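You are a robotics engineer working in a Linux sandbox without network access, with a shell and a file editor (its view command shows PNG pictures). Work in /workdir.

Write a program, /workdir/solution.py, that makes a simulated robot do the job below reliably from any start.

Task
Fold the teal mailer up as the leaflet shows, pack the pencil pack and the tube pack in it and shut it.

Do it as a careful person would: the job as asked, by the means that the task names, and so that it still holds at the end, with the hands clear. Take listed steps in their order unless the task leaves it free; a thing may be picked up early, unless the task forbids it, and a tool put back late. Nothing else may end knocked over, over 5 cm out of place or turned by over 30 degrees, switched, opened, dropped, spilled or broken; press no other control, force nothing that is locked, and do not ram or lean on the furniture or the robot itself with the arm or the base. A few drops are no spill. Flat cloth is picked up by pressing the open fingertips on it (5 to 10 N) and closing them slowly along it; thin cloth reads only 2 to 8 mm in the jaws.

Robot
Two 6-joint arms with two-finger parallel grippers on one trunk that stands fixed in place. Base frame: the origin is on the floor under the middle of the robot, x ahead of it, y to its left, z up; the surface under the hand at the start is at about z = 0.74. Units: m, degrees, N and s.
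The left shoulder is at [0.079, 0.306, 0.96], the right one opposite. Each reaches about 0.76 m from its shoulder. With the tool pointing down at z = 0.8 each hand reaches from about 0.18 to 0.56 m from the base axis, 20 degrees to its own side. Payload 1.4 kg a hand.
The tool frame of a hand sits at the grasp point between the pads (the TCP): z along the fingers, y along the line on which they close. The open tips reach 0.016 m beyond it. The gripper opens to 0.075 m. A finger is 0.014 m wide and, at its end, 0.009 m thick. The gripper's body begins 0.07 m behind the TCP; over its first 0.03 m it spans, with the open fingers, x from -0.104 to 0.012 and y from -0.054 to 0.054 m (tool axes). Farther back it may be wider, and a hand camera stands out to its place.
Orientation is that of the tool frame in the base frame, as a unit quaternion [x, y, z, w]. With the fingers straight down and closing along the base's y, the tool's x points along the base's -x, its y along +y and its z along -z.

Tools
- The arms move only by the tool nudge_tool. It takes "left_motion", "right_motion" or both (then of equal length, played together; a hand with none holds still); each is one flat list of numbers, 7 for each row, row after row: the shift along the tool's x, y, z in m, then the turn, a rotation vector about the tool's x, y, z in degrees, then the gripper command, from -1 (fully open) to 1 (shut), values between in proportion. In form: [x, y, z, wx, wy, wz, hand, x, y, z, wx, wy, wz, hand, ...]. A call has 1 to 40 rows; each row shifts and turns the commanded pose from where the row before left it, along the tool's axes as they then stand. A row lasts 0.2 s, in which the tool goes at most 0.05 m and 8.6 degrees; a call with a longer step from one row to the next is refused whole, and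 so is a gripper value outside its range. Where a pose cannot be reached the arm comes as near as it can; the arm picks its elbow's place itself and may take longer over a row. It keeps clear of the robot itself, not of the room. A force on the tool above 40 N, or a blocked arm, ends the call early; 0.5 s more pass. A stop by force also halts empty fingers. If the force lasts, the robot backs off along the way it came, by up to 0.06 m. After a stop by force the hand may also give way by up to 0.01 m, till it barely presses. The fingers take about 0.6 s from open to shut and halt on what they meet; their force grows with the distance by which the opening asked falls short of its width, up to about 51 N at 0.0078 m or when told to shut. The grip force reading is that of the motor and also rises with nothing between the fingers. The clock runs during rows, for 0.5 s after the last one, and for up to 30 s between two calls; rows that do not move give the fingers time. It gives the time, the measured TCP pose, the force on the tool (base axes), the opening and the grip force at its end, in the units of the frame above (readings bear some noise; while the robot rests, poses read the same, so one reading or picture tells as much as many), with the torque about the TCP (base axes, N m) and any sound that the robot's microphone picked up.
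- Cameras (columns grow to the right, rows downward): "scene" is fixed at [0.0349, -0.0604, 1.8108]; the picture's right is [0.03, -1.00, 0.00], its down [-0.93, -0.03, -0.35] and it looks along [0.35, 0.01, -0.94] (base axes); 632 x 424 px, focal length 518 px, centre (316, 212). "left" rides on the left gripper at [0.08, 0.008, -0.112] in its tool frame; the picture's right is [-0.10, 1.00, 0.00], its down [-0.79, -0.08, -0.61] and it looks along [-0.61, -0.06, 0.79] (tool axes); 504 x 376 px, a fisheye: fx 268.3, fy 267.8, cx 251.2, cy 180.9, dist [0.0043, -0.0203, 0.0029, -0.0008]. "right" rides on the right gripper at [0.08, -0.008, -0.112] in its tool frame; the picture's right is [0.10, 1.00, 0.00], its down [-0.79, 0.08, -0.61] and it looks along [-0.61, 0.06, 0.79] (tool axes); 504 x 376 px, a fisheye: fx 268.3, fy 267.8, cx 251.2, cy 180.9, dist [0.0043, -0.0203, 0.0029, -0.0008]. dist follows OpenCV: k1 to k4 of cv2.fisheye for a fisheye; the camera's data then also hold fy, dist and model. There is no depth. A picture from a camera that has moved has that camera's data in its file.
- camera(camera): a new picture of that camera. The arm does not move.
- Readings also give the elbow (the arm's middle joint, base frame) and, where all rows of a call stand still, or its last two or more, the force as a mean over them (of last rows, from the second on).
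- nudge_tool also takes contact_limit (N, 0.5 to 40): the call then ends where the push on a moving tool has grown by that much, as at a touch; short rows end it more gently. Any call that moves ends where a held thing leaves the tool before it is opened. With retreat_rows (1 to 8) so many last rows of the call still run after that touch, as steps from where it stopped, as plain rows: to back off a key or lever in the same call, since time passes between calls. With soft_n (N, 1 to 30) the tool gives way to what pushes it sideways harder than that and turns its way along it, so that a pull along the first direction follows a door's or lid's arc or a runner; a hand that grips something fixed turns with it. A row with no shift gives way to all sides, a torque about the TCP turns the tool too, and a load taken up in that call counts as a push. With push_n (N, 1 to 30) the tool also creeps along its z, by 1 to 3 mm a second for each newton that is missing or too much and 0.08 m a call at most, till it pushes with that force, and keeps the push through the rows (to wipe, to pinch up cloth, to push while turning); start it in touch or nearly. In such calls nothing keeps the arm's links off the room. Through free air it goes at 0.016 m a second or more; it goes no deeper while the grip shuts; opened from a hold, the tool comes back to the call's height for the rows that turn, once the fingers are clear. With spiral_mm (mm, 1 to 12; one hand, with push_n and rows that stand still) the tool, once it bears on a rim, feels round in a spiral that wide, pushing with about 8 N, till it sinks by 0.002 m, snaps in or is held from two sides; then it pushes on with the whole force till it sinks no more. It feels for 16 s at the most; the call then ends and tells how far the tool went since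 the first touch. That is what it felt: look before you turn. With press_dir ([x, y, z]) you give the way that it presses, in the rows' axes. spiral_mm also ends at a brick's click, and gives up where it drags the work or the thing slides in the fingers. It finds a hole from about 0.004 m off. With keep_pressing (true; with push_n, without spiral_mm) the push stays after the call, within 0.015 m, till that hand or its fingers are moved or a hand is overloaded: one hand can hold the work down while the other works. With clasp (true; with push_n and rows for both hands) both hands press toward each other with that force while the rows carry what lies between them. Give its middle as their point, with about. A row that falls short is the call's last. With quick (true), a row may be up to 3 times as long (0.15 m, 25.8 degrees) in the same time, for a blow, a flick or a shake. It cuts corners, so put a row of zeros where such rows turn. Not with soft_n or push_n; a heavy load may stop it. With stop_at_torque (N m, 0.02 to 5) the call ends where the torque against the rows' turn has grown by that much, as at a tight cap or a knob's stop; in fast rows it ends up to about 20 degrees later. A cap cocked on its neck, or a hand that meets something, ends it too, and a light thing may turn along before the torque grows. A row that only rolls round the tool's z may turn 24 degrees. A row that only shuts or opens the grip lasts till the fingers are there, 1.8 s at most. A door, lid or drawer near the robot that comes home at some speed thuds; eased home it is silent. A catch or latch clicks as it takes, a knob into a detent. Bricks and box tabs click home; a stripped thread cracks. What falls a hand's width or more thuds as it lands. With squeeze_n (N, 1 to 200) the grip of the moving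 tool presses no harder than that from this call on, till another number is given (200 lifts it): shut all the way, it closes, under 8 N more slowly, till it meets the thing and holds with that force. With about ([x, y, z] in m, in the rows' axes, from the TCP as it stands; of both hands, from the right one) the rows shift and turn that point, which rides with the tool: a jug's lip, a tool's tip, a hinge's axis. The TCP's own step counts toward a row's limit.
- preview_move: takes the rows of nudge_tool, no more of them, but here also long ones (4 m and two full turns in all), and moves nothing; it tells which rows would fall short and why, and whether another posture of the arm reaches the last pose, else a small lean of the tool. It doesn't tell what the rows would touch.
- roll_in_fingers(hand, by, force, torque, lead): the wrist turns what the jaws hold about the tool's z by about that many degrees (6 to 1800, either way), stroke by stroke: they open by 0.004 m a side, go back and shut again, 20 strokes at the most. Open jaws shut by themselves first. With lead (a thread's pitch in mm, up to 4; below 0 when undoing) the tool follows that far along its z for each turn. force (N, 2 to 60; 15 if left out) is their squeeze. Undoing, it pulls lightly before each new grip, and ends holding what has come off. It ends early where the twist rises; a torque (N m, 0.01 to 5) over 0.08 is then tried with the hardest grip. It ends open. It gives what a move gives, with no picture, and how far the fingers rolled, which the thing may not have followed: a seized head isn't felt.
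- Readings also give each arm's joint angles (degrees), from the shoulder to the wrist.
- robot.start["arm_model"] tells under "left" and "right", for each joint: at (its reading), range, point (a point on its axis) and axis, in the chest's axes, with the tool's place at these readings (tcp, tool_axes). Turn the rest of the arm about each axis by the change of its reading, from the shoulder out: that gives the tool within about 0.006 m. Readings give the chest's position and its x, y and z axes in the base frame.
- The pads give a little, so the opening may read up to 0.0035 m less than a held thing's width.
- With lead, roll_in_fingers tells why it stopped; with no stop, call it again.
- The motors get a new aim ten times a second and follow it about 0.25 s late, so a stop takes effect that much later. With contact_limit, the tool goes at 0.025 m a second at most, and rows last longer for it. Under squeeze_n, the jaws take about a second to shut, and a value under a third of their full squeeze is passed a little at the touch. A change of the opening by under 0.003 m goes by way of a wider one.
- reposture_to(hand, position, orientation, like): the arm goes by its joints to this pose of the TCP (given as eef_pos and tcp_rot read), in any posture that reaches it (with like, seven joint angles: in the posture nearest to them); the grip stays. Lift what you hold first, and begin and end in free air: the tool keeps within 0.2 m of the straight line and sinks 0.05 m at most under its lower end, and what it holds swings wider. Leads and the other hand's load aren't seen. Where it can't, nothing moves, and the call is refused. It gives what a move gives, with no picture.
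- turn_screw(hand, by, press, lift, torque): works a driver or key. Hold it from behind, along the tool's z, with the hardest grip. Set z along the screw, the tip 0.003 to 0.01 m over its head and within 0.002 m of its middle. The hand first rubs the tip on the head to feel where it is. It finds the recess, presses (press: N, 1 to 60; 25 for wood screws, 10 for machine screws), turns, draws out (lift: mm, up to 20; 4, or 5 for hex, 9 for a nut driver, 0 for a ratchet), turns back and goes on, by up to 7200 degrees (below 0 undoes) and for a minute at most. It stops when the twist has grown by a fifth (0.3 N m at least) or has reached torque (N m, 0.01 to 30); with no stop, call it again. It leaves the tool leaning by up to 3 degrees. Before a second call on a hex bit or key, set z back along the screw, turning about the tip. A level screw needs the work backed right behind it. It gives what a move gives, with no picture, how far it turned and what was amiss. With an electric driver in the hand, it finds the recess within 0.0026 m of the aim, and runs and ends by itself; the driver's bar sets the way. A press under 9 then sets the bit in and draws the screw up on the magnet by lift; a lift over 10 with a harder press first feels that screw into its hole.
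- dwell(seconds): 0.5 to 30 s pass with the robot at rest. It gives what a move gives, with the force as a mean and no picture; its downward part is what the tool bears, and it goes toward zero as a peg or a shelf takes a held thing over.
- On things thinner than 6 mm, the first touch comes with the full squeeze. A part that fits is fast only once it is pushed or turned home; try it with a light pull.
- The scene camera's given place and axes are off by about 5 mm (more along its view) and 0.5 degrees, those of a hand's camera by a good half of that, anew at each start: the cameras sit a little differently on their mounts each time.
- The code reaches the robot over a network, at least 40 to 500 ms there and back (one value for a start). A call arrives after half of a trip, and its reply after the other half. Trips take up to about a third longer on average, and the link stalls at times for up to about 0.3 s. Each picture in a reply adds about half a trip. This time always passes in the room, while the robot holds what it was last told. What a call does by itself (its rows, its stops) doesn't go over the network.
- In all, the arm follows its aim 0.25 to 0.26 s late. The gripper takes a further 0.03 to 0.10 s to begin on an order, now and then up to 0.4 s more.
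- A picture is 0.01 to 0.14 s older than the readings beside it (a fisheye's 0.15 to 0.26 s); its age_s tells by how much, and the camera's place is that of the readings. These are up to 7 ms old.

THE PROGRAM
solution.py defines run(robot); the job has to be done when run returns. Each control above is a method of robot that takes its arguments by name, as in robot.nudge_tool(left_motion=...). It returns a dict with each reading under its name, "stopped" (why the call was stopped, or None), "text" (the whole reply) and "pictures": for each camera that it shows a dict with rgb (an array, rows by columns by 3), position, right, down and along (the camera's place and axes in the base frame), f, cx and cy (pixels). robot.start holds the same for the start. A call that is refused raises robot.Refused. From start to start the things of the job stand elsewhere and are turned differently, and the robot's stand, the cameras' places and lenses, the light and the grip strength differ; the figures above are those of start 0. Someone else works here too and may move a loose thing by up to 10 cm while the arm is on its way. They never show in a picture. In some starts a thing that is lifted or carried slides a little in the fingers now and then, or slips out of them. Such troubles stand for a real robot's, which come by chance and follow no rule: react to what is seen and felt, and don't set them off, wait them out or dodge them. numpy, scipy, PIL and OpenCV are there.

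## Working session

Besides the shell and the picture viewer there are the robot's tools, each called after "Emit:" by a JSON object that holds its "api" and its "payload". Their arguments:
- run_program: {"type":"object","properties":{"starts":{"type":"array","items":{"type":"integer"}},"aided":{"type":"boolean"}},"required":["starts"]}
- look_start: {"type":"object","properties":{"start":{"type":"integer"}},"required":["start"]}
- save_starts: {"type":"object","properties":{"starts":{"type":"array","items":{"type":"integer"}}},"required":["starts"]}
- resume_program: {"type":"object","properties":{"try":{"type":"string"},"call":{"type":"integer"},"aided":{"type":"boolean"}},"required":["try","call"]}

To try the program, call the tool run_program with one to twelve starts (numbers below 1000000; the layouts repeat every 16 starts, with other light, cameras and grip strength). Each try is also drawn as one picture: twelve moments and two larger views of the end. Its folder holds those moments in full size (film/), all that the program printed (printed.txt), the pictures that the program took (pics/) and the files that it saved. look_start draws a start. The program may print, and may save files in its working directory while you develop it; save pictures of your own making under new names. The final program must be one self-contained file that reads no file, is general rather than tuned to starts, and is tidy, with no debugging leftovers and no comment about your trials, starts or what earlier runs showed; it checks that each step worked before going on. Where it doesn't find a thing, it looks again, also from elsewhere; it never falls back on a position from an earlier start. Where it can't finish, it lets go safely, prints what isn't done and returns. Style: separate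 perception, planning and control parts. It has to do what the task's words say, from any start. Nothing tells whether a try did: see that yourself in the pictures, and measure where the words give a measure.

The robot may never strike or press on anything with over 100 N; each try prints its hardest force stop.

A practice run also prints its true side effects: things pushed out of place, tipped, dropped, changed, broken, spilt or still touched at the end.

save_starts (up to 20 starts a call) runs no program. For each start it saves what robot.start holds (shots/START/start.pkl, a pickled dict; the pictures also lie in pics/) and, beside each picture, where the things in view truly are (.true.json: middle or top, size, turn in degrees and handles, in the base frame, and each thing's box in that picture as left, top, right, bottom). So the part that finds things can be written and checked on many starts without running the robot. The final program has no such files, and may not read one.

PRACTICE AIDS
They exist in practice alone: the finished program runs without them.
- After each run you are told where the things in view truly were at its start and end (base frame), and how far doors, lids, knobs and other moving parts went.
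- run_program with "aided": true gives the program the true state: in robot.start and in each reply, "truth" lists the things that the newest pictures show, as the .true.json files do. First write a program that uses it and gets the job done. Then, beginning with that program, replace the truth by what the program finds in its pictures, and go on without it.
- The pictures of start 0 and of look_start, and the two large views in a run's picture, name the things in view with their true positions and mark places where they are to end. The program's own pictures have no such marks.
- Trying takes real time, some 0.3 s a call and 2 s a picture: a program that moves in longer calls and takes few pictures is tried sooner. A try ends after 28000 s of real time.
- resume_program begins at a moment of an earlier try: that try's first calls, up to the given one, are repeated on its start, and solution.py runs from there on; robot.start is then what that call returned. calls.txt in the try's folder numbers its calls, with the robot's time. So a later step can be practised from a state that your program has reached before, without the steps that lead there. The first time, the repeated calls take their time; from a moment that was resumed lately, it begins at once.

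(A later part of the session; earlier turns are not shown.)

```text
truly, at the end (base frame, m): teal mailer middle [0.4, 0.031, 0.741], turned -89.0 degrees; pencil pack middle [0.401, 0.032, 0.751], turned -89.0 degrees; teal mailer inside top [0.404, 0.031, 0.743], turned -89.0 degrees; tube pack middle [0.402, 0.024, 0.768], turned -89.0 degrees; teal mailer left wall top middle [0.399, 0.116, 0.8], turned to 90.1 degrees (shut 90.0, open 0.0); teal mailer left outer wall middle [0.398, 0.119, 0.771], turned to 89.5 degrees (shut 90.0, open 0.0); teal mailer left inner wall middle [0.399, 0.112, 0.771], turned to 89.2 degrees (shut 90.0, open 0.0); teal mailer left lid wing middle [0.399, 0.103, 0.778], turned to 103.3 degrees (shut 90.0, open 0.0); teal mailer right wall top middle [0.401, -0.054, 0.8], turned to 88.2 degrees (shut 90.0, open 0.0); teal mailer lid middle [0.4, 0.031, 0.799], turned to 89.7 degrees (shut 90.0, open 0.0); teal mailer right outer wall middle [0.402, -0.058, 0.771], turned to 89.5 degrees (shut 90.0, open 0.0); teal mailer tuck flap middle [0.351, 0.03, 0.772], turned to 89.9 degrees (shut 90.0, open 0.0); teal mailer front wall middle [0.348, 0.03, 0.77], turned to 89.1 degrees (shut 90.0, open 0.0); teal mailer right inner wall middle [0.401, -0.05, 0.772], turned to 91.1 degrees (shut 90.0, open 0.0); teal mailer back wall middle [0.451, 0.032, 0.771], turned to 91.3 degrees (shut 90.0, open 0.0)
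truly, parts that move: teal mailer left inner wall turns from 90 (shut) to 0 (open) degrees: 0 at the start, 0 to 109.9 on the way, 89.2 at the end; teal mailer right inner wall turns from 90 (shut) to 0 (open) degrees: 0 at the start, 0 to 108.4 on the way, 91.1 at the end; teal mailer left wall top turns from 90 (shut) to 0 (open) degrees: 0 at the start, 0 to 98.5 on the way, 90.1 at the end; teal mailer right wall top turns from 90 (shut) to 0 (open) degrees: 0 at the start, 0 to 98.9 on the way, 88.2 at the end; teal mailer left front ear turns from 90 (shut) to 0 (open) degrees: -0 at the start, -8.3 to 171.6 on the way, 89.4 at the end; teal mailer right front ear turns from 90 (shut) to 0 (open) degrees: -0 at the start, -9.3 to 172 on the way, 89.4 at the end; teal mailer left outer wall turns from 90 (shut) to 0 (open) degrees: -0 at the start, -0 to 90.5 on the way, 89.5 at the end; teal mailer right outer wall turns from 90 (shut) to 0 (open) degrees: -0 at the start, -0.1 to 90.5 on the way, 89.5 at the end
END 0@0 1@4 2@117 3@166 4@218 5@257 6@271 7@285 n 340 t979 wall1789 [400 31 -89] back=91* be+=90* be-=90 front=89 fe+=89 fe-=89 in+=91* in-=89 lid=90 out+=90 out-=90 top+=88 top-=90 tuck=90 wing+=97* wing-=103 pen[-1 1 11 -0 0]in tub[7 2 28 -0 0]in

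start 105: the program ran to its end; ended at 847 s after 322 calls; force stops 0; side effects: none; picture: runs/089_start105/film.png
truly, at the start (base frame, m): teal mailer middle [0.497, 0.101, 0.741], turned -133.0 degrees; pencil pack middle [0.546, 0.373, 0.748], turned 124.0 degrees; teal mailer inside top [0.5, 0.098, 0.743], turned -133.0 degrees; tube pack middle [0.508, -0.16, 0.748], turned -11.0 degrees
truly, at the end (base frame, m): teal mailer middle [0.406, 0.048, 0.741], turned -84.0 degrees; pencil pack middle [0.404, 0.043, 0.751], turned 96.0 degrees; teal mailer inside top [0.41, 0.048, 0.743], turned -84.0 degrees; tube pack middle [0.405, 0.044, 0.768], turned 96.0 degrees; teal mailer left wall top middle [0.398, 0.132, 0.799], turned to 93.7 degrees (shut 90.0, open 0.0); teal mailer left outer wall middle [0.397, 0.136, 0.771], turned to 89.5 degrees (shut 90.0, open 0.0); teal mailer left inner wall middle [0.398, 0.129, 0.771], turned to 85.6 degrees (shut 90.0, open 0.0); teal mailer left lid wing middle [0.399, 0.119, 0.778], turned to 103.3 degrees (shut 90.0, open 0.0); teal mailer lid middle [0.406, 0.048, 0.799], turned to 89.6 degrees (shut 90.0, open 0.0); teal mailer right wall top middle [0.414, -0.037, 0.8], turned to 84.5 degrees (shut 90.0, open 0.0); teal mailer tuck flap middle [0.357, 0.043, 0.772], turned to 90.0 degrees (shut 90.0, open 0.0); teal mailer front wall middle [0.354, 0.043, 0.77], turned to 89.1 degrees (shut 90.0, open 0.0); teal mailer right outer wall middle [0.415, -0.04, 0.771], turned to 89.5 degrees (shut 90.0, open 0.0); teal mailer right inner wall middle [0.414, -0.033, 0.772], turned to 94.7 degrees (shut 90.0, open 0.0); teal mailer right lid wing middle [0.413, -0.027, 0.778], turned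 to 95.6 degrees (shut 90.0, open 0.0); teal mailer back wall middle [0.456, 0.053, 0.771], turned to 91.3 degrees (shut 90.0, open 0.0)
truly, parts that move: teal mailer front wall turns from 90 (shut) to 0 (open) degrees: 0 at the start, -0.4 to 141 on the way, 89.1 at the end; teal mailer right front ear turns from 90 (shut) to 0 (open) degrees: -0 at the start, -4.5 to 172 on the way, 89.4 at the end; teal mailer left front ear turns from 90 (shut) to 0 (open) degrees: -0 at the start, -6.4 to 172 on the way, 89.4 at the end; teal mailer right inner wall turns from 90 (shut) to 0 (open) degrees: -0 at the start, -0 to 110 on the way, 94.7 at the end; teal mailer right wall top turns from 90 (shut) to 0 (open) degrees: -0 at the start, -0.1 to 99.1 on the way, 84.5 at the end; teal mailer right outer wall turns from 90 (shut) to 0 (open) degrees: -0 at the start, -1.8 to 90.4 on the way, 89.5 at the end; teal mailer left outer wall turns from 90 (shut) to 0 (open) degrees: -0 at the start, -0 to 90.5 on the way, 89.5 at the end; teal mailer right back ear turns from 90 (shut) to 0 (open) degrees: 0 at the start, -77.9 to 171.2 on the way, 89.5 at the end
END 0@0 1@7 2@99 3@148 4@200 5@239 6@253 7@267 n 322 t847 wall1605 [406 48 -84] back=91* be+=90* be-=90 front=89 fe+=89 fe-=89 in+=95* in-=86 lid=90 out+=90 out-=90 top+=84 top-=94 tuck=90 wing+=96* wing-=103 pen[5 -3 11 -0 0]in tub[4 -1 28 -0 0]in

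start 106: the program ran to its end; ended at 752 s after 288 calls; force stops 0; side effects: none; picture: runs/089_start106/film.png
truly, at the start (base frame, m): teal mailer middle [0.434, 0.147, 0.742], turned -73.0 degrees; pencil pack middle [0.55, 0.419, 0.748], turned 118.0 degrees; teal mailer inside top [0.438, 0.148, 0.743], turned -73.0 degrees; tube pack middle [0.585, -0.052, 0.748], turned -85.0 degrees; teal mailer left inner wall middle [0.383, 0.32, 0.742], turned to 0.0 degrees (shut 90.0, open 0.0); teal mailer left wall top middle [0.392, 0.29, 0.742], turned to 0.0 degrees (shut 90.0, open 0.0); teal mailer left front ear middle [0.328, 0.227, 0.742], turned to -0.0 degrees (shut 90.0, open 0.0); teal mailer left outer wall middle [0.401, 0.259, 0.742], turned to -0.0 degrees (shut 90.0, open 0.0); teal mailer left back ear middle [0.48, 0.272, 0.741], turned to 0.0 degrees (shut 90.0, open 0.0)
truly, at the end (base frame, m): teal mailer middle [0.404, 0.043, 0.741], turned -70.0 degrees; pencil pack middle [0.406, 0.04, 0.751], turned 111.0 degrees; teal mailer inside top [0.408, 0.044, 0.743], turned -70.0 degrees; tube pack middle [0.408, 0.034, 0.768], turned -70.0 degrees; teal mailer left wall top middle [0.375, 0.123, 0.799], turned to 91.8 degrees (shut 90.0, open 0.0); teal mailer left outer wall middle [0.373, 0.126, 0.771], turned to 89.5 degrees (shut 90.0, open 0.0); teal mailer left lid wing middle [0.379, 0.111, 0.778], turned to 103.3 degrees (shut 90.0, open 0.0); teal mailer lid middle [0.404, 0.043, 0.799], turned to 89.7 degrees (shut 90.0, open 0.0); teal mailer back wall middle [0.452, 0.06, 0.771], turned to 91.3 degrees (shut 90.0, open 0.0); teal mailer tuck flap middle [0.358, 0.026, 0.772], turned to 89.9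 degrees (shut 90.0, open 0.0); teal mailer front wall middle [0.355, 0.025, 0.77], turned to 89.1 degrees (shut 90.0, open 0.0); teal mailer right wall top middle [0.434, -0.037, 0.8], turned to 90.0 degrees (shut 90.0, open 0.0); teal mailer right inner wall middle [0.432, -0.034, 0.771], turned to 89.3 degrees (shut 90.0, open 0.0)
truly, parts that move: teal mailer left inner wall turns from 90 (shut) to 0 (open) degrees: 0 at the start, -0.1 to 108.9 on the way, 87.5 at the end; teal mailer left wall top turns from 90 (shut) to 0 (open) degrees: 0 at the start, -0.1 to 96.5 on the way, 91.8 at the end; teal mailer left front ear turns from 90 (shut) to 0 (open) degrees: -0 at the start, -10.6 to 167.9 on the way, 89.4 at the end; teal mailer left outer wall turns from 90 (shut) to 0 (open) degrees: -0 at the start, -0 to 90.5 on the way, 89.5 at the end; teal mailer left back ear turns from 90 (shut) to 0 (open) degrees: 0 at the start, -73.2 to 172 on the way, 89.5 at the end; teal mailer front wall turns from 90 (shut) to 0 (open) degrees: -0 at the start, -0 to 142.8 on the way, 89.1 at the end; teal mailer back wall turns from 90 (shut) to 0 (open) degrees: 0 at the start, 0 to 162.3 on the way, 91.3 at the end; teal mailer left lid wing turns from 90 (shut) to 0 (open) degrees: -0 at the start, -0 to 172 on the way, 103.3 at the end
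END 0@0 1@7 2@75 3@113 4@167 5@206 6@219 7@233 n 288 t752 wall1437 [404 43 -70] back=91 be+=90* be-=90 front=89 fe+=89 fe-=89* in+=89* in-=88 lid=90 out+=90 out-=90 top+=90 top-=92 tuck=90 wing+=96* wing-=103 pen[4 1 11 1 0]in tub[10 1 28 -0 0]in

start 107: the program ran to its end; ended at 782 s after 302 calls; force stops 1, the hardest at 40 N; side effects: none; picture: runs/089_start107/film.png
truly, at the start (base frame, m): teal mailer middle [0.42, -0.096, 0.741], turned -115.0 degrees; pencil pack middle [0.562, 0.269, 0.748], turned -137.0 degrees; teal mailer inside top [0.424, -0.098, 0.743], turned -115.0 degrees; tube pack middle [0.618, -0.369, 0.748], turned 166.0 degrees; teal mailer right inner wall middle [0.343, -0.26, 0.741], turned to -0.0 degrees (shut 90.0, open 0.0); teal mailer right wall top middle [0.356, -0.232, 0.741], turned to -0.0 degrees (shut 90.0, open 0.0); teal mailer right outer wall middle [0.37, -0.202, 0.741], turned to -0.0 degrees (shut 90.0, open 0.0); teal mailer right back ear middle [0.446, -0.227, 0.741], turned to 0.0 degrees (shut 90.0, open 0.0); teal mailer right lid wing middle [0.523, -0.253, 0.741], turned to 0.0 degrees (shut 90.0, open 0.0)
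truly, at the end (base frame, m): teal mailer middle [0.412, 0.035, 0.741], turned -85.0 degrees; pencil pack middle [0.409, 0.035, 0.751], turned 96.0 degrees; teal mailer inside top [0.416, 0.035, 0.743], turned -85.0 degrees; tube pack middle [0.411, 0.024, 0.768], turned -86.0 degrees; teal mailer left wall top middle [0.405, 0.12, 0.8], turned to 89.0 degrees (shut 90.0, open 0.0); teal mailer left outer wall middle [0.405, 0.123, 0.771], turned to 89.5 degrees (shut 90.0, open 0.0); teal mailer left inner wall middle [0.405, 0.116, 0.771], turned to 90.3 degrees (shut 90.0, open 0.0); teal mailer left lid wing middle [0.406, 0.107, 0.779], turned to 103.3 degrees (shut 90.0, open 0.0); teal mailer right wall top middle [0.418, -0.05, 0.8], turned to 90.4 degrees (shut 90.0, open 0.0); teal mailer lid middle [0.412, 0.035, 0.799], turned to 88.9 degrees (shut 90.0, open 0.0); teal mailer right outer wall middle [0.419, -0.054, 0.771], turned to 89.5 degrees (shut 90.0, open 0.0); teal mailer tuck flap middle [0.363, 0.031, 0.774], turned to 90.7 degrees (shut 90.0, open 0.0); teal mailer right inner wall middle [0.418, -0.047, 0.771], turned to 88.8 degrees (shut 90.0, open 0.0); teal mailer front wall middle [0.36, 0.03, 0.77], turned to 89.1 degrees (shut 90.0, open 0.0); teal mailer back wall middle [0.462, 0.039, 0.771], turned to 91.3 degrees (shut 90.0, open 0.0)
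truly, parts that move: teal mailer right inner wall turns from 90 (shut) to 0 (open) degrees: -0 at the start, -0 to 110.6 on the way, 88.8 at the end; teal mailer right wall top turns from 90 (shut) to 0 (open) degrees: -0 at the start, -0.1 to 99.2 on the way, 90.4 at the end; teal mailer right outer wall turns from 90 (shut) to 0 (open) degrees: -0 at the start, -0.3 to 90.5 on the way, 89.5 at the end; teal mailer right back ear turns from 90 (shut) to 0 (open) degrees: 0 at the start, -78.8 to 169.5 on the way, 89.5 at the end; teal mailer right lid wing turns from 90 (shut) to 0 (open) degrees: 0 at the start, 0 to 172 on the way, 96.1 at the end; teal mailer right front ear turns from 90 (shut) to 0 (open) degrees: -0 at the start, -10 to 172 on the way, 89.4 at the end; teal mailer front wall turns from 90 (shut) to 0 (open) degrees: 0 at the start, 0 to 142.6 on the way, 89.1 at the end; teal mailer back wall turns from 90 (shut) to 0 (open) degrees: -0 at the start, -0 to 163.4 on the way, 91.3 at the end
call 94 clamp:12<crease_back [390 -35 -180] front=60 fe+=-2 fe-=-2 tuck=50 pen[562 269 748 -137 0] tub[618 -369 748 166 0]
Setback while trying to stand the back wall: stopped in row 4 (left hand): the force on the tool passed its limit at 40 N (the readings are from after the stop); the commanded pose is now the measured one
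END 0@0 1@7 2@61 3@128 4@180 5@219 6@233 7@247 n 302 t782 wall1528 [412 35 -85] back=91* be+=90* be-=90 front=89* fe+=89 fe-=89 in+=89 in-=90 lid=89 out+=90 out-=90 top+=90 top-=89 tuck=91 wing+=96* wing-=103 pen[-0 -3 11 1 0]in tub[11 -2 28 -1 0]in

start 108: the program ran to its end; ended at 844 s after 323 calls; force stops 1, the hardest at 40 N; side effects: none; picture: runs/089_start108/film.png
truly, at the start (base frame, m): teal mailer middle [0.364, -0.069, 0.741], turned -70.0 degrees; pencil pack middle [0.457, 0.299, 0.748], turned 68.0 degrees; teal mailer inside top [0.367, -0.068, 0.743], turned -70.0 degrees; tube pack middle [0.619, -0.341, 0.748], turned -15.0 degrees; teal mailer left inner wall middle [0.302, 0.101, 0.741], turned to -0.0 degrees (shut 90.0, open 0.0); teal mailer left wall top middle [0.313, 0.072, 0.741], turned to -0.0 degrees (shut 90.0, open 0.0); teal mailer left outer wall middle [0.324, 0.041, 0.741], turned to -0.0 degrees (shut 90.0, open 0.0); teal mailer left back ear middle [0.401, 0.059, 0.741], turned to 0.0 degrees (shut 90.0, open 0.0); teal mailer left front ear middle [0.253, 0.005, 0.741], turned to -0.0 degrees (shut 90.0, open 0.0); teal mailer left lid wing middle [0.48, 0.078, 0.741], turned to 0.0 degrees (shut 90.0, open 0.0); teal mailer back wall middle [0.44, -0.042, 0.741], turned to -0.0 degrees (shut 90.0, open 0.0); teal mailer front wall middle [0.288, -0.097, 0.741], turned to 0.0 degrees (shut 90.0, open 0.0); teal mailer lid middle [0.514, -0.015, 0.741], turned to -0.0 degrees (shut 90.0, open 0.0); teal mailer tuck flap middle [0.584, 0.011, 0.741], turned to -0.0 degrees (shut 90.0, open 0.0); teal mailer right back ear middle [0.475, -0.143, 0.741], turned to 0.0 degrees (shut 90.0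, open 0.0); teal mailer right outer wall middle [0.404, -0.18, 0.741], turned to -0.0 degrees (shut 90.0, open 0.0)
truly, at the end (base frame, m): teal mailer middle [0.409, 0.043, 0.741], turned -82.0 degrees; pencil pack middle [0.407, 0.042, 0.751], turned -83.0 degrees; teal mailer inside top [0.413, 0.044, 0.743], turned -82.0 degrees; tube pack middle [0.404, 0.037, 0.768], turned 96.0 degrees; teal mailer left wall top middle [0.398, 0.128, 0.799], turned to 90.7 degrees (shut 90.0, open 0.0); teal mailer left outer wall middle [0.397, 0.131, 0.771], turned to 89.5 degrees (shut 90.0, open 0.0); teal mailer left inner wall middle [0.398, 0.124, 0.771], turned to 88.6 degrees (shut 90.0, open 0.0); teal mailer left lid wing middle [0.4, 0.115, 0.778], turned to 103.3 degrees (shut 90.0, open 0.0); teal mailer right wall top middle [0.42, -0.041, 0.8], turned to 86.6 degrees (shut 90.0, open 0.0); teal mailer lid middle [0.409, 0.043, 0.799], turned to 89.8 degrees (shut 90.0, open 0.0); teal mailer right outer wall middle [0.421, -0.044, 0.771], turned to 89.5 degrees (shut 90.0, open 0.0); teal mailer tuck flap middle [0.36, 0.037, 0.772], turned to 89.8 degrees (shut 90.0, open 0.0); teal mailer right inner wall middle [0.42, -0.037, 0.772], turned to 92.7 degrees (shut 90.0, open 0.0); teal mailer front wall middle [0.357, 0.036, 0.77], turned to 89.1 degrees (shut 90.0, open 0.0); teal mailer back wall middle [0.459, 0.05, 0.771], turned to 91.3 degrees (shut 90.0, open 0.0)
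truly, parts that move: teal mailer left inner wall turns from 90 (shut) to 0 (open) degrees: -0 at the start, -0 to 109.1 on the way, 88.6 at the end; teal mailer left wall top turns from 90 (shut) to 0 (open) degrees: -0 at the start, -0 to 98.3 on the way, 90.7 at the end; teal mailer left outer wall turns from 90 (shut) to 0 (open) degrees: -0 at the start, -0 to 90.5 on the way, 89.5 at the end; teal mailer left back ear turns from 90 (shut) to 0 (open) degrees: 0 at the start, -78.5 to 168.6 on the way, 89.5 at the end; teal mailer left front ear turns from 90 (shut) to 0 (open) degrees: -0 at the start, -10.5 to 172 on the way, 89.4 at the end; teal mailer left lid wing turns from 90 (shut) to 0 (open) degrees: 0 at the start, 0 to 172 on the way, 103.3 at the end; teal mailer back wall turns from 90 (shut) to 0 (open) degrees: -0 at the start, -0.1 to 163.1 on the way, 91.3 at the end; teal mailer front wall turns from 90 (shut) to 0 (open) degrees: 0 at the start, 0 to 142.9 on the way, 89.1 at the end
call 105 clamp:12<crease_back [391 -31 -180] front=59 fe+=-3 fe-=-3 tuck=51 pen[411 367 748 0 0] tub[619 -341 748 -15 0]
Setback while trying to stand the back wall: stopped in row 5 (left hand): the force on the tool passed its limit at 40 N (the readings are from after the stop); the commanded pose is now the measured one
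END 0@0 1@7 2@72 3@139 4@201 5@240 6@254 7@268 n 323 t844 wall1557 [409 43 -82] back=91* be+=90* be-=90 front=89* fe+=89 fe-=89 in+=93 in-=89 lid=90 out+=90 out-=90 top+=87 top-=91 tuck=90 wing+=96* wing-=103 pen[1 -2 11 -1 0]in tub[5 -6 28 -2 0]in

start 109: the program ran to its end; ended at 912 s after 358 calls; force stops 1, the hardest at 40 N; side effects: none; picture: runs/089_start109/film.png
truly, at the start (base frame, m): teal mailer middle [0.47, -0.169, 0.741], turned 135.0 degrees; pencil pack middle [0.485, 0.175, 0.748], turned -83.0 degrees; teal mailer inside top [0.467, -0.172, 0.743], turned 135.0 degrees; tube pack middle [0.61, -0.422, 0.748], turned -37.0 degrees; teal mailer tuck flap middle [0.304, -0.335, 0.741], turned to -0.0 degrees (shut 90.0, open 0.0); teal mailer left lid wing middle [0.426, -0.351, 0.741], turned to 0.0 degrees (shut 90.0, open 0.0); teal mailer lid middle [0.357, -0.282, 0.741], turned to -0.0 degrees (shut 90.0, open 0.0); teal mailer left back ear middle [0.49, -0.301, 0.741], turned to 0.0 degrees (shut 90.0, open 0.0); teal mailer right lid wing middle [0.287, -0.213, 0.741], turned to 0.0 degrees (shut 90.0, open 0.0)
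truly, at the end (base frame, m): teal mailer middle [0.393, 0.033, 0.741], turned -84.0 degrees; pencil pack middle [0.391, 0.034, 0.751], turned -83.0 degrees; teal mailer inside top [0.397, 0.033, 0.743], turned -84.0 degrees; tube pack middle [0.393, 0.024, 0.768], turned 96.0 degrees; teal mailer left wall top middle [0.384, 0.118, 0.799], turned to 93.1 degrees (shut 90.0, open 0.0); teal mailer left outer wall middle [0.384, 0.121, 0.771], turned to 89.5 degrees (shut 90.0, open 0.0); teal mailer left inner wall middle [0.385, 0.114, 0.771], turned to 86.2 degrees (shut 90.0, open 0.0); teal mailer left lid wing middle [0.386, 0.105, 0.777], turned to 103.3 degrees (shut 90.0, open 0.0); teal mailer right wall top middle [0.401, -0.052, 0.799], turned to 92.8 degrees (shut 90.0, open 0.0); teal mailer right outer wall middle [0.401, -0.055, 0.771], turned to 89.5 degrees (shut 90.0, open 0.0); teal mailer right inner wall middle [0.401, -0.048, 0.771], turned to 86.5 degrees (shut 90.0, open 0.0); teal mailer lid middle [0.393, 0.033, 0.797], turned to 91.0 degrees (shut 90.0, open 0.0); teal mailer front wall middle [0.341, 0.028, 0.77], turned to 89.1 degrees (shut 90.0, open 0.0); teal mailer tuck flap middle [0.344, 0.028, 0.77], turned to 88.5 degrees (shut 90.0, open 0.0); teal mailer back wall middle [0.443, 0.038, 0.771], turned to 91.3 degrees (shut 90.0, open 0.0)
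truly, parts that move: teal mailer tuck flap turns from 90 (shut) to 0 (open) degrees: -0 at the start, -0.2 to 123.6 on the way, 88.5 at the end; teal mailer left lid wing turns from 90 (shut) to 0 (open) degrees: 0 at the start, 0 to 172 on the way, 103.3 at the end; teal mailer lid turns from 90 (shut) to 0 (open) degrees: -0 at the start, -76.1 to 91.4 on the way, 91 at the end; teal mailer left back ear turns from 90 (shut) to 0 (open) degrees: 0 at the start, -76.7 to 172 on the way, 89.5 at the end; teal mailer right lid wing turns from 90 (shut) to 0 (open) degrees: 0 at the start, -0.1 to 172 on the way, 96.4 at the end; teal mailer back wall turns from 90 (shut) to 0 (open) degrees: -0 at the start, -0.2 to 163 on the way, 91.3 at the end; teal mailer right back ear turns from 90 (shut) to 0 (open) degrees: 0 at the start, -76.7 to 171.7 on the way, 89.5 at the end; teal mailer right outer wall turns from 90 (shut) to 0 (open) degrees: -0 at the start, -0.9 to 90.4 on the way, 89.5 at the end
call 249 seat:10<double_up [372 5 -88] back=86 be+=90 be-=89* front=88 fe+=90 fe-=89 in+=86 in-=86 lid=-40 out+=90 out-=90* top+=94 top-=94 tuck=11* pen[417 356 748 -1 0] tub[610 -422 748 -37 0]
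Setback while trying to fold the second side wall: stopped in row 5 (right hand): the force on the tool passed its limit at 40 N (the readings are from after the stop); the commanded pose is now the measured one
call 266 stow:11<put_in [372 5 -88] back=86 be+=89* be-=89 front=88 fe+=89 fe-=89 in+=86 in-=86 lid=-40 out+=90* out-=90 top+=93 top-=94 tuck=11* pen[365 153 748 -88 0] tub[610 -422 748 -37 0]
Setback while trying to put the pencil pack in: stopped in row 23 (left hand): the held thing left the tool; the commanded pose is now the measured one
END 0@0 1@4 2@123 3@161 4@213 5@258 6@289 7@303 n 358 t912 wall1664 [393 33 -84] back=91* be+=90* be-=90 front=89* fe+=89 fe-=89 in+=86 in-=86 lid=91 out+=90 out-=90 top+=93 top-=93 tuck=88* wing+=96 wing-=103 pen[-1 -2 11 1 0]in tub[9 -1 28 -0 0]in

start 110: the program ran to its end; ended at 873 s after 320 calls; force stops 0; side effects: none; picture: runs/089_start110/film.png
truly, at the start (base frame, m): teal mailer middle [0.467, -0.059, 0.741], turned 139.0 degrees; pencil pack middle [0.339, 0.201, 0.748], turned -173.0 degrees; teal mailer inside top [0.464, -0.063, 0.743], turned 139.0 degrees; tube pack middle [0.526, -0.356, 0.748], turned 163.0 degrees; teal mailer right inner wall middle [0.329, 0.058, 0.741], turned to -0.0 degrees (shut 90.0, open 0.0); teal mailer right wall top middle [0.353, 0.038, 0.741], turned to -0.0 degrees (shut 90.0, open 0.0); teal mailer right outer wall middle [0.377, 0.017, 0.741], turned to -0.0 degrees (shut 90.0, open 0.0); teal mailer right front ear middle [0.436, 0.07, 0.741], turned to -0.0 degrees (shut 90.0, open 0.0); teal mailer right back ear middle [0.334, -0.05, 0.741], turned to 0.0 degrees (shut 90.0, open 0.0); teal mailer right lid wing middle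 [0.288, -0.117, 0.741], turned to 0.0 degrees (shut 90.0, open 0.0); teal mailer front wall middle [0.519, 0.001, 0.741], turned to 0.0 degrees (shut 90.0, open 0.0); teal mailer back wall middle [0.414, -0.121, 0.741], turned to -0.0 degrees (shut 90.0, open 0.0); teal mailer lid middle [0.363, -0.181, 0.741], turned to -0.0 degrees (shut 90.0, open 0.0); teal mailer tuck flap middle [0.314, -0.238, 0.741], turned to -0.0 degrees (shut 90.0, open 0.0); teal mailer left front ear middle [0.6, -0.069, 0.741], turned to -0.0 degrees (shut 90.0, open 0.0); teal mailer left outer wall middle [0.556, -0.136, 0.741], turned to -0.0 degrees (shut 90.0, open 0.0)
truly, at the end (base frame, m): teal mailer middle [0.403, 0.046, 0.741], turned -80.0 degrees; pencil pack middle [0.403, 0.042, 0.751], turned 100.0 degrees; teal mailer inside top [0.407, 0.046, 0.743], turned -80.0 degrees; tube pack middle [0.402, 0.038, 0.768], turned -79.0 degrees; teal mailer left wall top middle [0.388, 0.129, 0.799], turned to 93.2 degrees (shut 90.0, open 0.0); teal mailer left outer wall middle [0.387, 0.133, 0.771], turned to 89.5 degrees (shut 90.0, open 0.0); teal mailer left inner wall middle [0.389, 0.126, 0.771], turned to 86.1 degrees (shut 90.0, open 0.0); teal mailer left lid wing middle [0.39, 0.117, 0.779], turned to 103.3 degrees (shut 90.0, open 0.0); teal mailer right wall top middle [0.418, -0.038, 0.8], turned to 88.0 degrees (shut 90.0, open 0.0); teal mailer lid middle [0.403, 0.046, 0.799], turned to 89.1 degrees (shut 90.0, open 0.0); teal mailer right outer wall middle [0.418, -0.042, 0.771], turned to 89.5 degrees (shut 90.0, open 0.0); teal mailer tuck flap middle [0.355, 0.037, 0.773], turned to 90.5 degrees (shut 90.0, open 0.0); teal mailer front wall middle [0.352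, 0.036, 0.77], turned to 89.1 degrees (shut 90.0, open 0.0); teal mailer right inner wall middle [0.417, -0.035, 0.772], turned to 91.3 degrees (shut 90.0, open 0.0); teal mailer back wall middle [0.453, 0.054, 0.771], turned to 91.3 degrees (shut 90.0, open 0.0)
truly, parts that move: teal mailer right inner wall turns from 90 (shut) to 0 (open) degrees: -0 at the start, -0 to 109.5 on the way, 91.3 at the end; teal mailer right wall top turns from 90 (shut) to 0 (open) degrees: -0 at the start, -0 to 97.5 on the way, 88 at the end; teal mailer right outer wall turns from 90 (shut) to 0 (open) degrees: -0 at the start, -0 to 90.5 on the way, 89.5 at the end; teal mailer right front ear turns from 90 (shut) to 0 (open) degrees: -0 at the start, -11.7 to 172 on the way, 89.4 at the end; teal mailer right back ear turns from 90 (shut) to 0 (open) degrees: 0 at the start, -77.9 to 172 on the way, 89.5 at the end; teal mailer right lid wing turns from 90 (shut) to 0 (open) degrees: 0 at the start, -0.1 to 172 on the way, 96.5 at the end; teal mailer front wall turns from 90 (shut) to 0 (open) degrees: 0 at the start, 0 to 143.7 on the way, 89.1 at the end; teal mailer back wall turns from 90 (shut) to 0 (open) degrees: -0 at the start, -0.1 to 163 on the way, 91.3 at the end
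call 230 take:29<stow [378 10 -88] back=86 be+=89* be-=89 front=89 fe+=89* fe-=89 in+=91* in-=86 lid=-41 out+=90* out-=90 top+=88 top-=94 tuck=11 pen[468 411 748 -175 0] tub[526 -356 748 163 0]
Setback while trying to put the pencil pack in: the pencil pack is not in the jaws
END 0@0 1@8 2@108 3@133 4@185 5@224 6@251 7@265 n 320 t873 wall1661 [403 46 -80] back=91* be+=90* be-=90 front=89 fe+=89 fe-=89 in+=91 in-=86* lid=89 out+=90 out-=90 top+=88 top-=93 tuck=90 wing+=96* wing-=103 pen[4 -1 11 -0 0]in tub[8 -2 28 1 0]in
```

```bash
cd /workdir && cp -r src old/src_089 2>/dev/null; ls; ls runs | tail -20; wc -l src/*
```

```text
dev
old
pics
runs
shots
solution.py
src
start0
tmp
088_start51
088_start57
088_start63
088_start64
088_start71
088_start76
088_start78
088_start80
089_start100
089_start101
089_start1013
089_start102
089_start105
089_start106
089_start107
089_start108
089_start109
089_start110
089_start96
089_start97
      0 src/__pycache__
    266 src/a_geometry.py
    219 src/b1_finding.py
    185 src/b2_planning.py
    324 src/b3_strokes.py
    220 src/b4_plans.py
    431 src/b_perception.py
    226 src/c_control.py
    598 src/d_skills.py
    261 src/e_job.py
   2730 total
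```

```bash
cd /workdir && cat src/c_control.py
```

```text
from b4_plans import *
# ======================================================================================
# Control
# ======================================================================================


def need(condition, otherwise):
    if not condition:
        raise Setback(otherwise)


class Arm:
    """What one arm was told and what it read, and how both differ from where the tool truly is."""

    def __init__(self, hand, belief, reply):
        self.hand, self.belief, self.kinematics = hand, belief, KINEMATICS[hand]
        self.local, self.drift = np.zeros(6), np.zeros(6)
        self.take(reply)
        self.told, self.way, self.astray = self.read, Way(self.pose, self.width), False

    def take(self, reply):
        self.read = pose(reply[self.hand + "_eef_pos"], Rotation.from_quat(reply[self.hand + "_tcp_rot"]).as_matrix())
        q = self.kinematics.solve(self.read)
        self.q = np.radians(np.delete(reply[self.hand + "_joint angles"], 2)) if q is None else q
        self.width, self.posture = reply[self.hand + "_gripper_width"], reply[self.hand + "_joint angles"]
        self.force, self.grip = np.array(reply[self.hand + "_force"]), reply[self.hand + "_gripper_force"]

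    def restart(self):
        """After a stop the command lies only roughly where the arm is."""
        self.told, self.way, self.astray = self.read, Way(self.pose, self.way.opening), True

    @property
    def offsets(self):
        return self.belief.x[Belief.JOINTS[self.hand]]

    @property
    def holding(self):
        clamping = self.width > max(self.way.opening, 0) + 0.7 * MM and self.way.opening < 10 * MM
        return clamping or np.linalg.norm(self.way.force) > 3

    @property
    def pose(self):
        return nudged(self.kinematics.forward(self.q + self.offsets), self.local)

    @property
    def lag(self):
        """How far the fingertips are from where they should be."""
        return float(np.linalg.norm(apply(self.pose, self.way.point) - apply(self.way.T, self.way.point)))

    def joints_for(self, T):
        """The readings at which the tool truly has this pose, or very nearly so where a joint meets its limit."""
        q = self.kinematics.solve(nudged(T, -self.local))
        within = None if q is None else np.clip(q - self.offsets, Kinematics.LOW, Kinematics.HIGH)
        need(q is not None and np.degrees(abs(q - self.offsets - within)).max() < 8,
             f"the {self.hand} hand cannot reach {np.round(T[:3, 3], 3)}")
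        return within

    def rows(self, ways, shift, degrees, hold):
        """Commanded poses and grips along the ways, led on for the joints' friction and give."""
        path, last = [], self.way
        for way in ways:
            way.opening = last.opening if way.opening is None else way.opening
            count = max(steps(last.T, way.T, shift, degrees), int(np.linalg.norm(way.force - last.force) / 5) + 1)
            path += [last.toward(way, (i + 1) / count) for i in range(count)]
            last = way
        joints = [self.joints_for(way.T) for way in [self.way] + path]
        rows, told = [], self.told
        for way, before, q in zip(path, joints, joints[1:]):
            reversal = np.radians(1.5 if np.linalg.norm(way.force) > 15 else 0.1)
            self.drift = np.clip(self.drift + (q - before) / reversal, -1, 1)
            target = self.kinematics.forward(q + SAG + STICTION * self.drift + give(self.kinematics, q, way.wrench()))
            count = steps(told, target, 0.049, 8.5)
            grip = float(np.clip(1 - 2 * way.opening / OPEN, -1, 1))
            rows += [(between(told, target, (i + 1) / count), grip) for i in range(count)]
            told = target
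        self.way = last
        return rows + rows[-1:] * hold


class Rig:
    """The robot's two arms and three cameras, with what is known about the mailer and the room."""

    def __init__(self, robot):
        self.robot, self.belief, self.room = robot, Belief(), Room()
        self.random, self.clicks = np.random.default_rng(0), 0
        self.arms = {hand: Arm(hand, self.belief, robot.start) for hand in HANDS}
        self.mounts = {hand: find_mount(Picture(robot.start["pictures"][hand]), hand) for hand in HANDS}

    @property
    def M(self):
        return self.belief.place()

    def move(self, hand, ways, shift=0.04, degrees=8, hold=0, **options):
        self.move_together({hand: ways}, shift, degrees, hold, **options)

    def move_together(self, ways, shift=0.04, degrees=8, hold=0, **options):
        """Move hands along their ways in steps no longer than shift and degrees, then hold for some rows."""
        rows = {hand: self.arms[hand].rows(listed(way), shift, degrees, hold) for hand, way in ways.items()}
        length = max(map(len, rows.values()))
        for first in range(0, length, 40):
            motions, told = {}, {hand: self.arms[hand].told for hand in rows}
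            for hand, path in rows.items():
                numbers = motions[hand + "_motion"] = []
                for T, grip in (path + path[-1:] * (length - len(path)))[first:first + 40]:
                    step, told[hand] = inverse(told[hand]) @ T, T
                    numbers += [round(float(n), 6) for n in (*step[:3, 3], *np.degrees(log_rot(step[:3, :3])), grip)]
            reply = self._call(self.robot.nudge_tool, **motions, **options)
            for hand in rows:
                self.arms[hand].told = told[hand]
            self._take(reply)

    def _take(self, reply):
        trouble = reply["stopped"]
        for hand, arm in self.arms.items():
            arm.take(reply)
            short = [reply[key] for key in reply if key.startswith(hand) and "out of reach" in key]
            if reply["stopped"] or short:
                arm.restart()
                trouble = trouble or f"the {hand} hand fell short: {short[0]}"
        if trouble:
            raise (Slip if "left the tool" in trouble else Setback)(trouble)

    def route(self, hand, goal, but=None):
        arm = self.arms[hand]
        goal.opening = arm.way.opening if goal.opening is None else goal.opening
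        return route(hand, arm.way, goal, np.vstack([self.belief.points(), self.room.points(but)]),
                     self.arms[OTHER[hand]].pose)

    def go(self, hand, goal, but=None, **options):
        """Move a hand through free air, unless it is there already."""
        way = self.arms[hand].way
        if steps(way.T, goal.T, 0.012, 3) > 1 or way.opening != goal.opening:
            self.move(hand, self.route(hand, goal, but), **options)

    def view(self, camera):
        picture = Picture(self._call(self.robot.camera, camera=camera)["pictures"][camera])
        arms = {hand: (arm.q, arm.width) for hand, arm in self.arms.items()}
        return View(picture, arms, *((camera, self.mounts[camera]) if camera in HANDS else ()))

    def sighting(self, view):
        return Sighting(self.belief, view, self.room)

    def learn(self, view):
        return self.adopt(track(self.belief, view, self.room, self.random), view)

    def adopt(self, fit, view):
        """Believe a fit and give it, if it shows the mailer; the arms' ways keep meaning the poses they are in."""
        if not fit.sound:
            return None
        before = {hand: arm.pose for hand, arm in self.arms.items()}
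        self.belief.x, self.belief.P = fit.x, fit.P
        if view.hand:
            self.arms[view.hand].local = fit.x[Belief.LOCAL].copy()
        for hand, arm in self.arms.items():
            arm.way.T = arm.pose @ inverse(before[hand]) @ arm.way.T
        return fit

    def look(self, camera):
        self.belief.disturb(2 * MM, 1)
        return self.learn(self.view(camera))

    def choose(self, hand, *guesses):
        """Look, and believe whichever of these guesses at some creases explains the picture best."""
        view, beliefs = self.view(hand), [copy.deepcopy(self.belief) for _ in guesses]
        for belief, angles in zip(beliefs, guesses):
            for name, degrees in angles.items():
                belief.expect_angle(name, degrees, 3)
        best = max((Sighting(belief, view, self.room).fit(self.random) for belief in beliefs),
                   key=lambda fit: fit.merit)
        if not best.sound:
            best = max((track(belief, view, self.room, self.random) for belief in beliefs), key=lambda fit: fit.merit)
        need(self.adopt(best, view), f"the {hand} hand's camera does not find the mailer")

    def expect(self, spread, angles):
        for name, degrees in angles.items():
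            self.belief.expect_angle(name, degrees, spread)

    def approach(self, hand, ways_at, but=None, **options):
        """Go to the ways that belong to the mailer's place and look from there; follow if it lies elsewhere."""
        for _ in range(3):
            first, *further = ways_at(self.M)
            if self.arms[hand].astray:
                self.move(hand, self.route(hand, first, but), **options)
                self._anchor(hand)
            self.move(hand, self.route(hand, first, but) + further, **options)
            need(self.look(hand) or self.arms[OTHER[hand]].holding,
                 f"the {hand} hand's camera does not find the mailer")
            if steps(self.arms[hand].way.T, ways_at(self.M)[-1].T, 0.018, 9) == 1:
                return self.M
        raise Setback("the mailer does not keep still")

    def let_go(self, hand, opening=0.03, back=0.08, up=0.0):
        """Take the force off, open the jaws and draw back along the fingers."""
        arm = self.arms[hand]
        here = Way(arm.pose, arm.way.opening)
        options = [backed(Way(here.T, opening), back * t, up * t + rise) for t in (1, 0.6, 0.3) for rise in (0, 0.04)]
        away = next((way for way in options if comfort(hand, way) > 3), Way(here.T, opening))
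        self.move(hand, [here] + [Way(here.T, opening) for _ in range(3)] + [away], shift=0.02, squeeze_n=200)

    def retire(self, *hands, spot=()):
        """Bring free hands to their perches."""
        goals = {hand: perch(hand, *spot) for hand in hands or HANDS}
        ways = {hand: self.route(hand, goal) for hand, goal in goals.items()
                if steps(self.arms[hand].way.T, goal.T, 0.03, 8) > 1}
        if ways:
            self.move_together(ways, squeeze_n=200)
        for hand in goals:
            self._anchor(hand)

    def _anchor(self, hand):
        """After a stop, name the commanded pose outright, so that the rows that follow count from a known place."""
        arm = self.arms[hand]
        if not arm.astray:
            return
        position, orientation = arm.told[:3, 3].tolist(), Rotation.from_matrix(arm.told[:3, :3]).as_quat().tolist()
        self._take(self._call(self.robot.reposture_to, hand=arm.hand, position=position, orientation=orientation,
                              like=list(arm.posture)))
        arm.astray = False

    def _call(self, control, **arguments):
        try:
            reply = control(**arguments)
        except self.robot.Refused as refusal:
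            raise Setback(str(refusal)) from refusal
        self.clicks += "click" in str(reply.get("heard"))
        return reply
```

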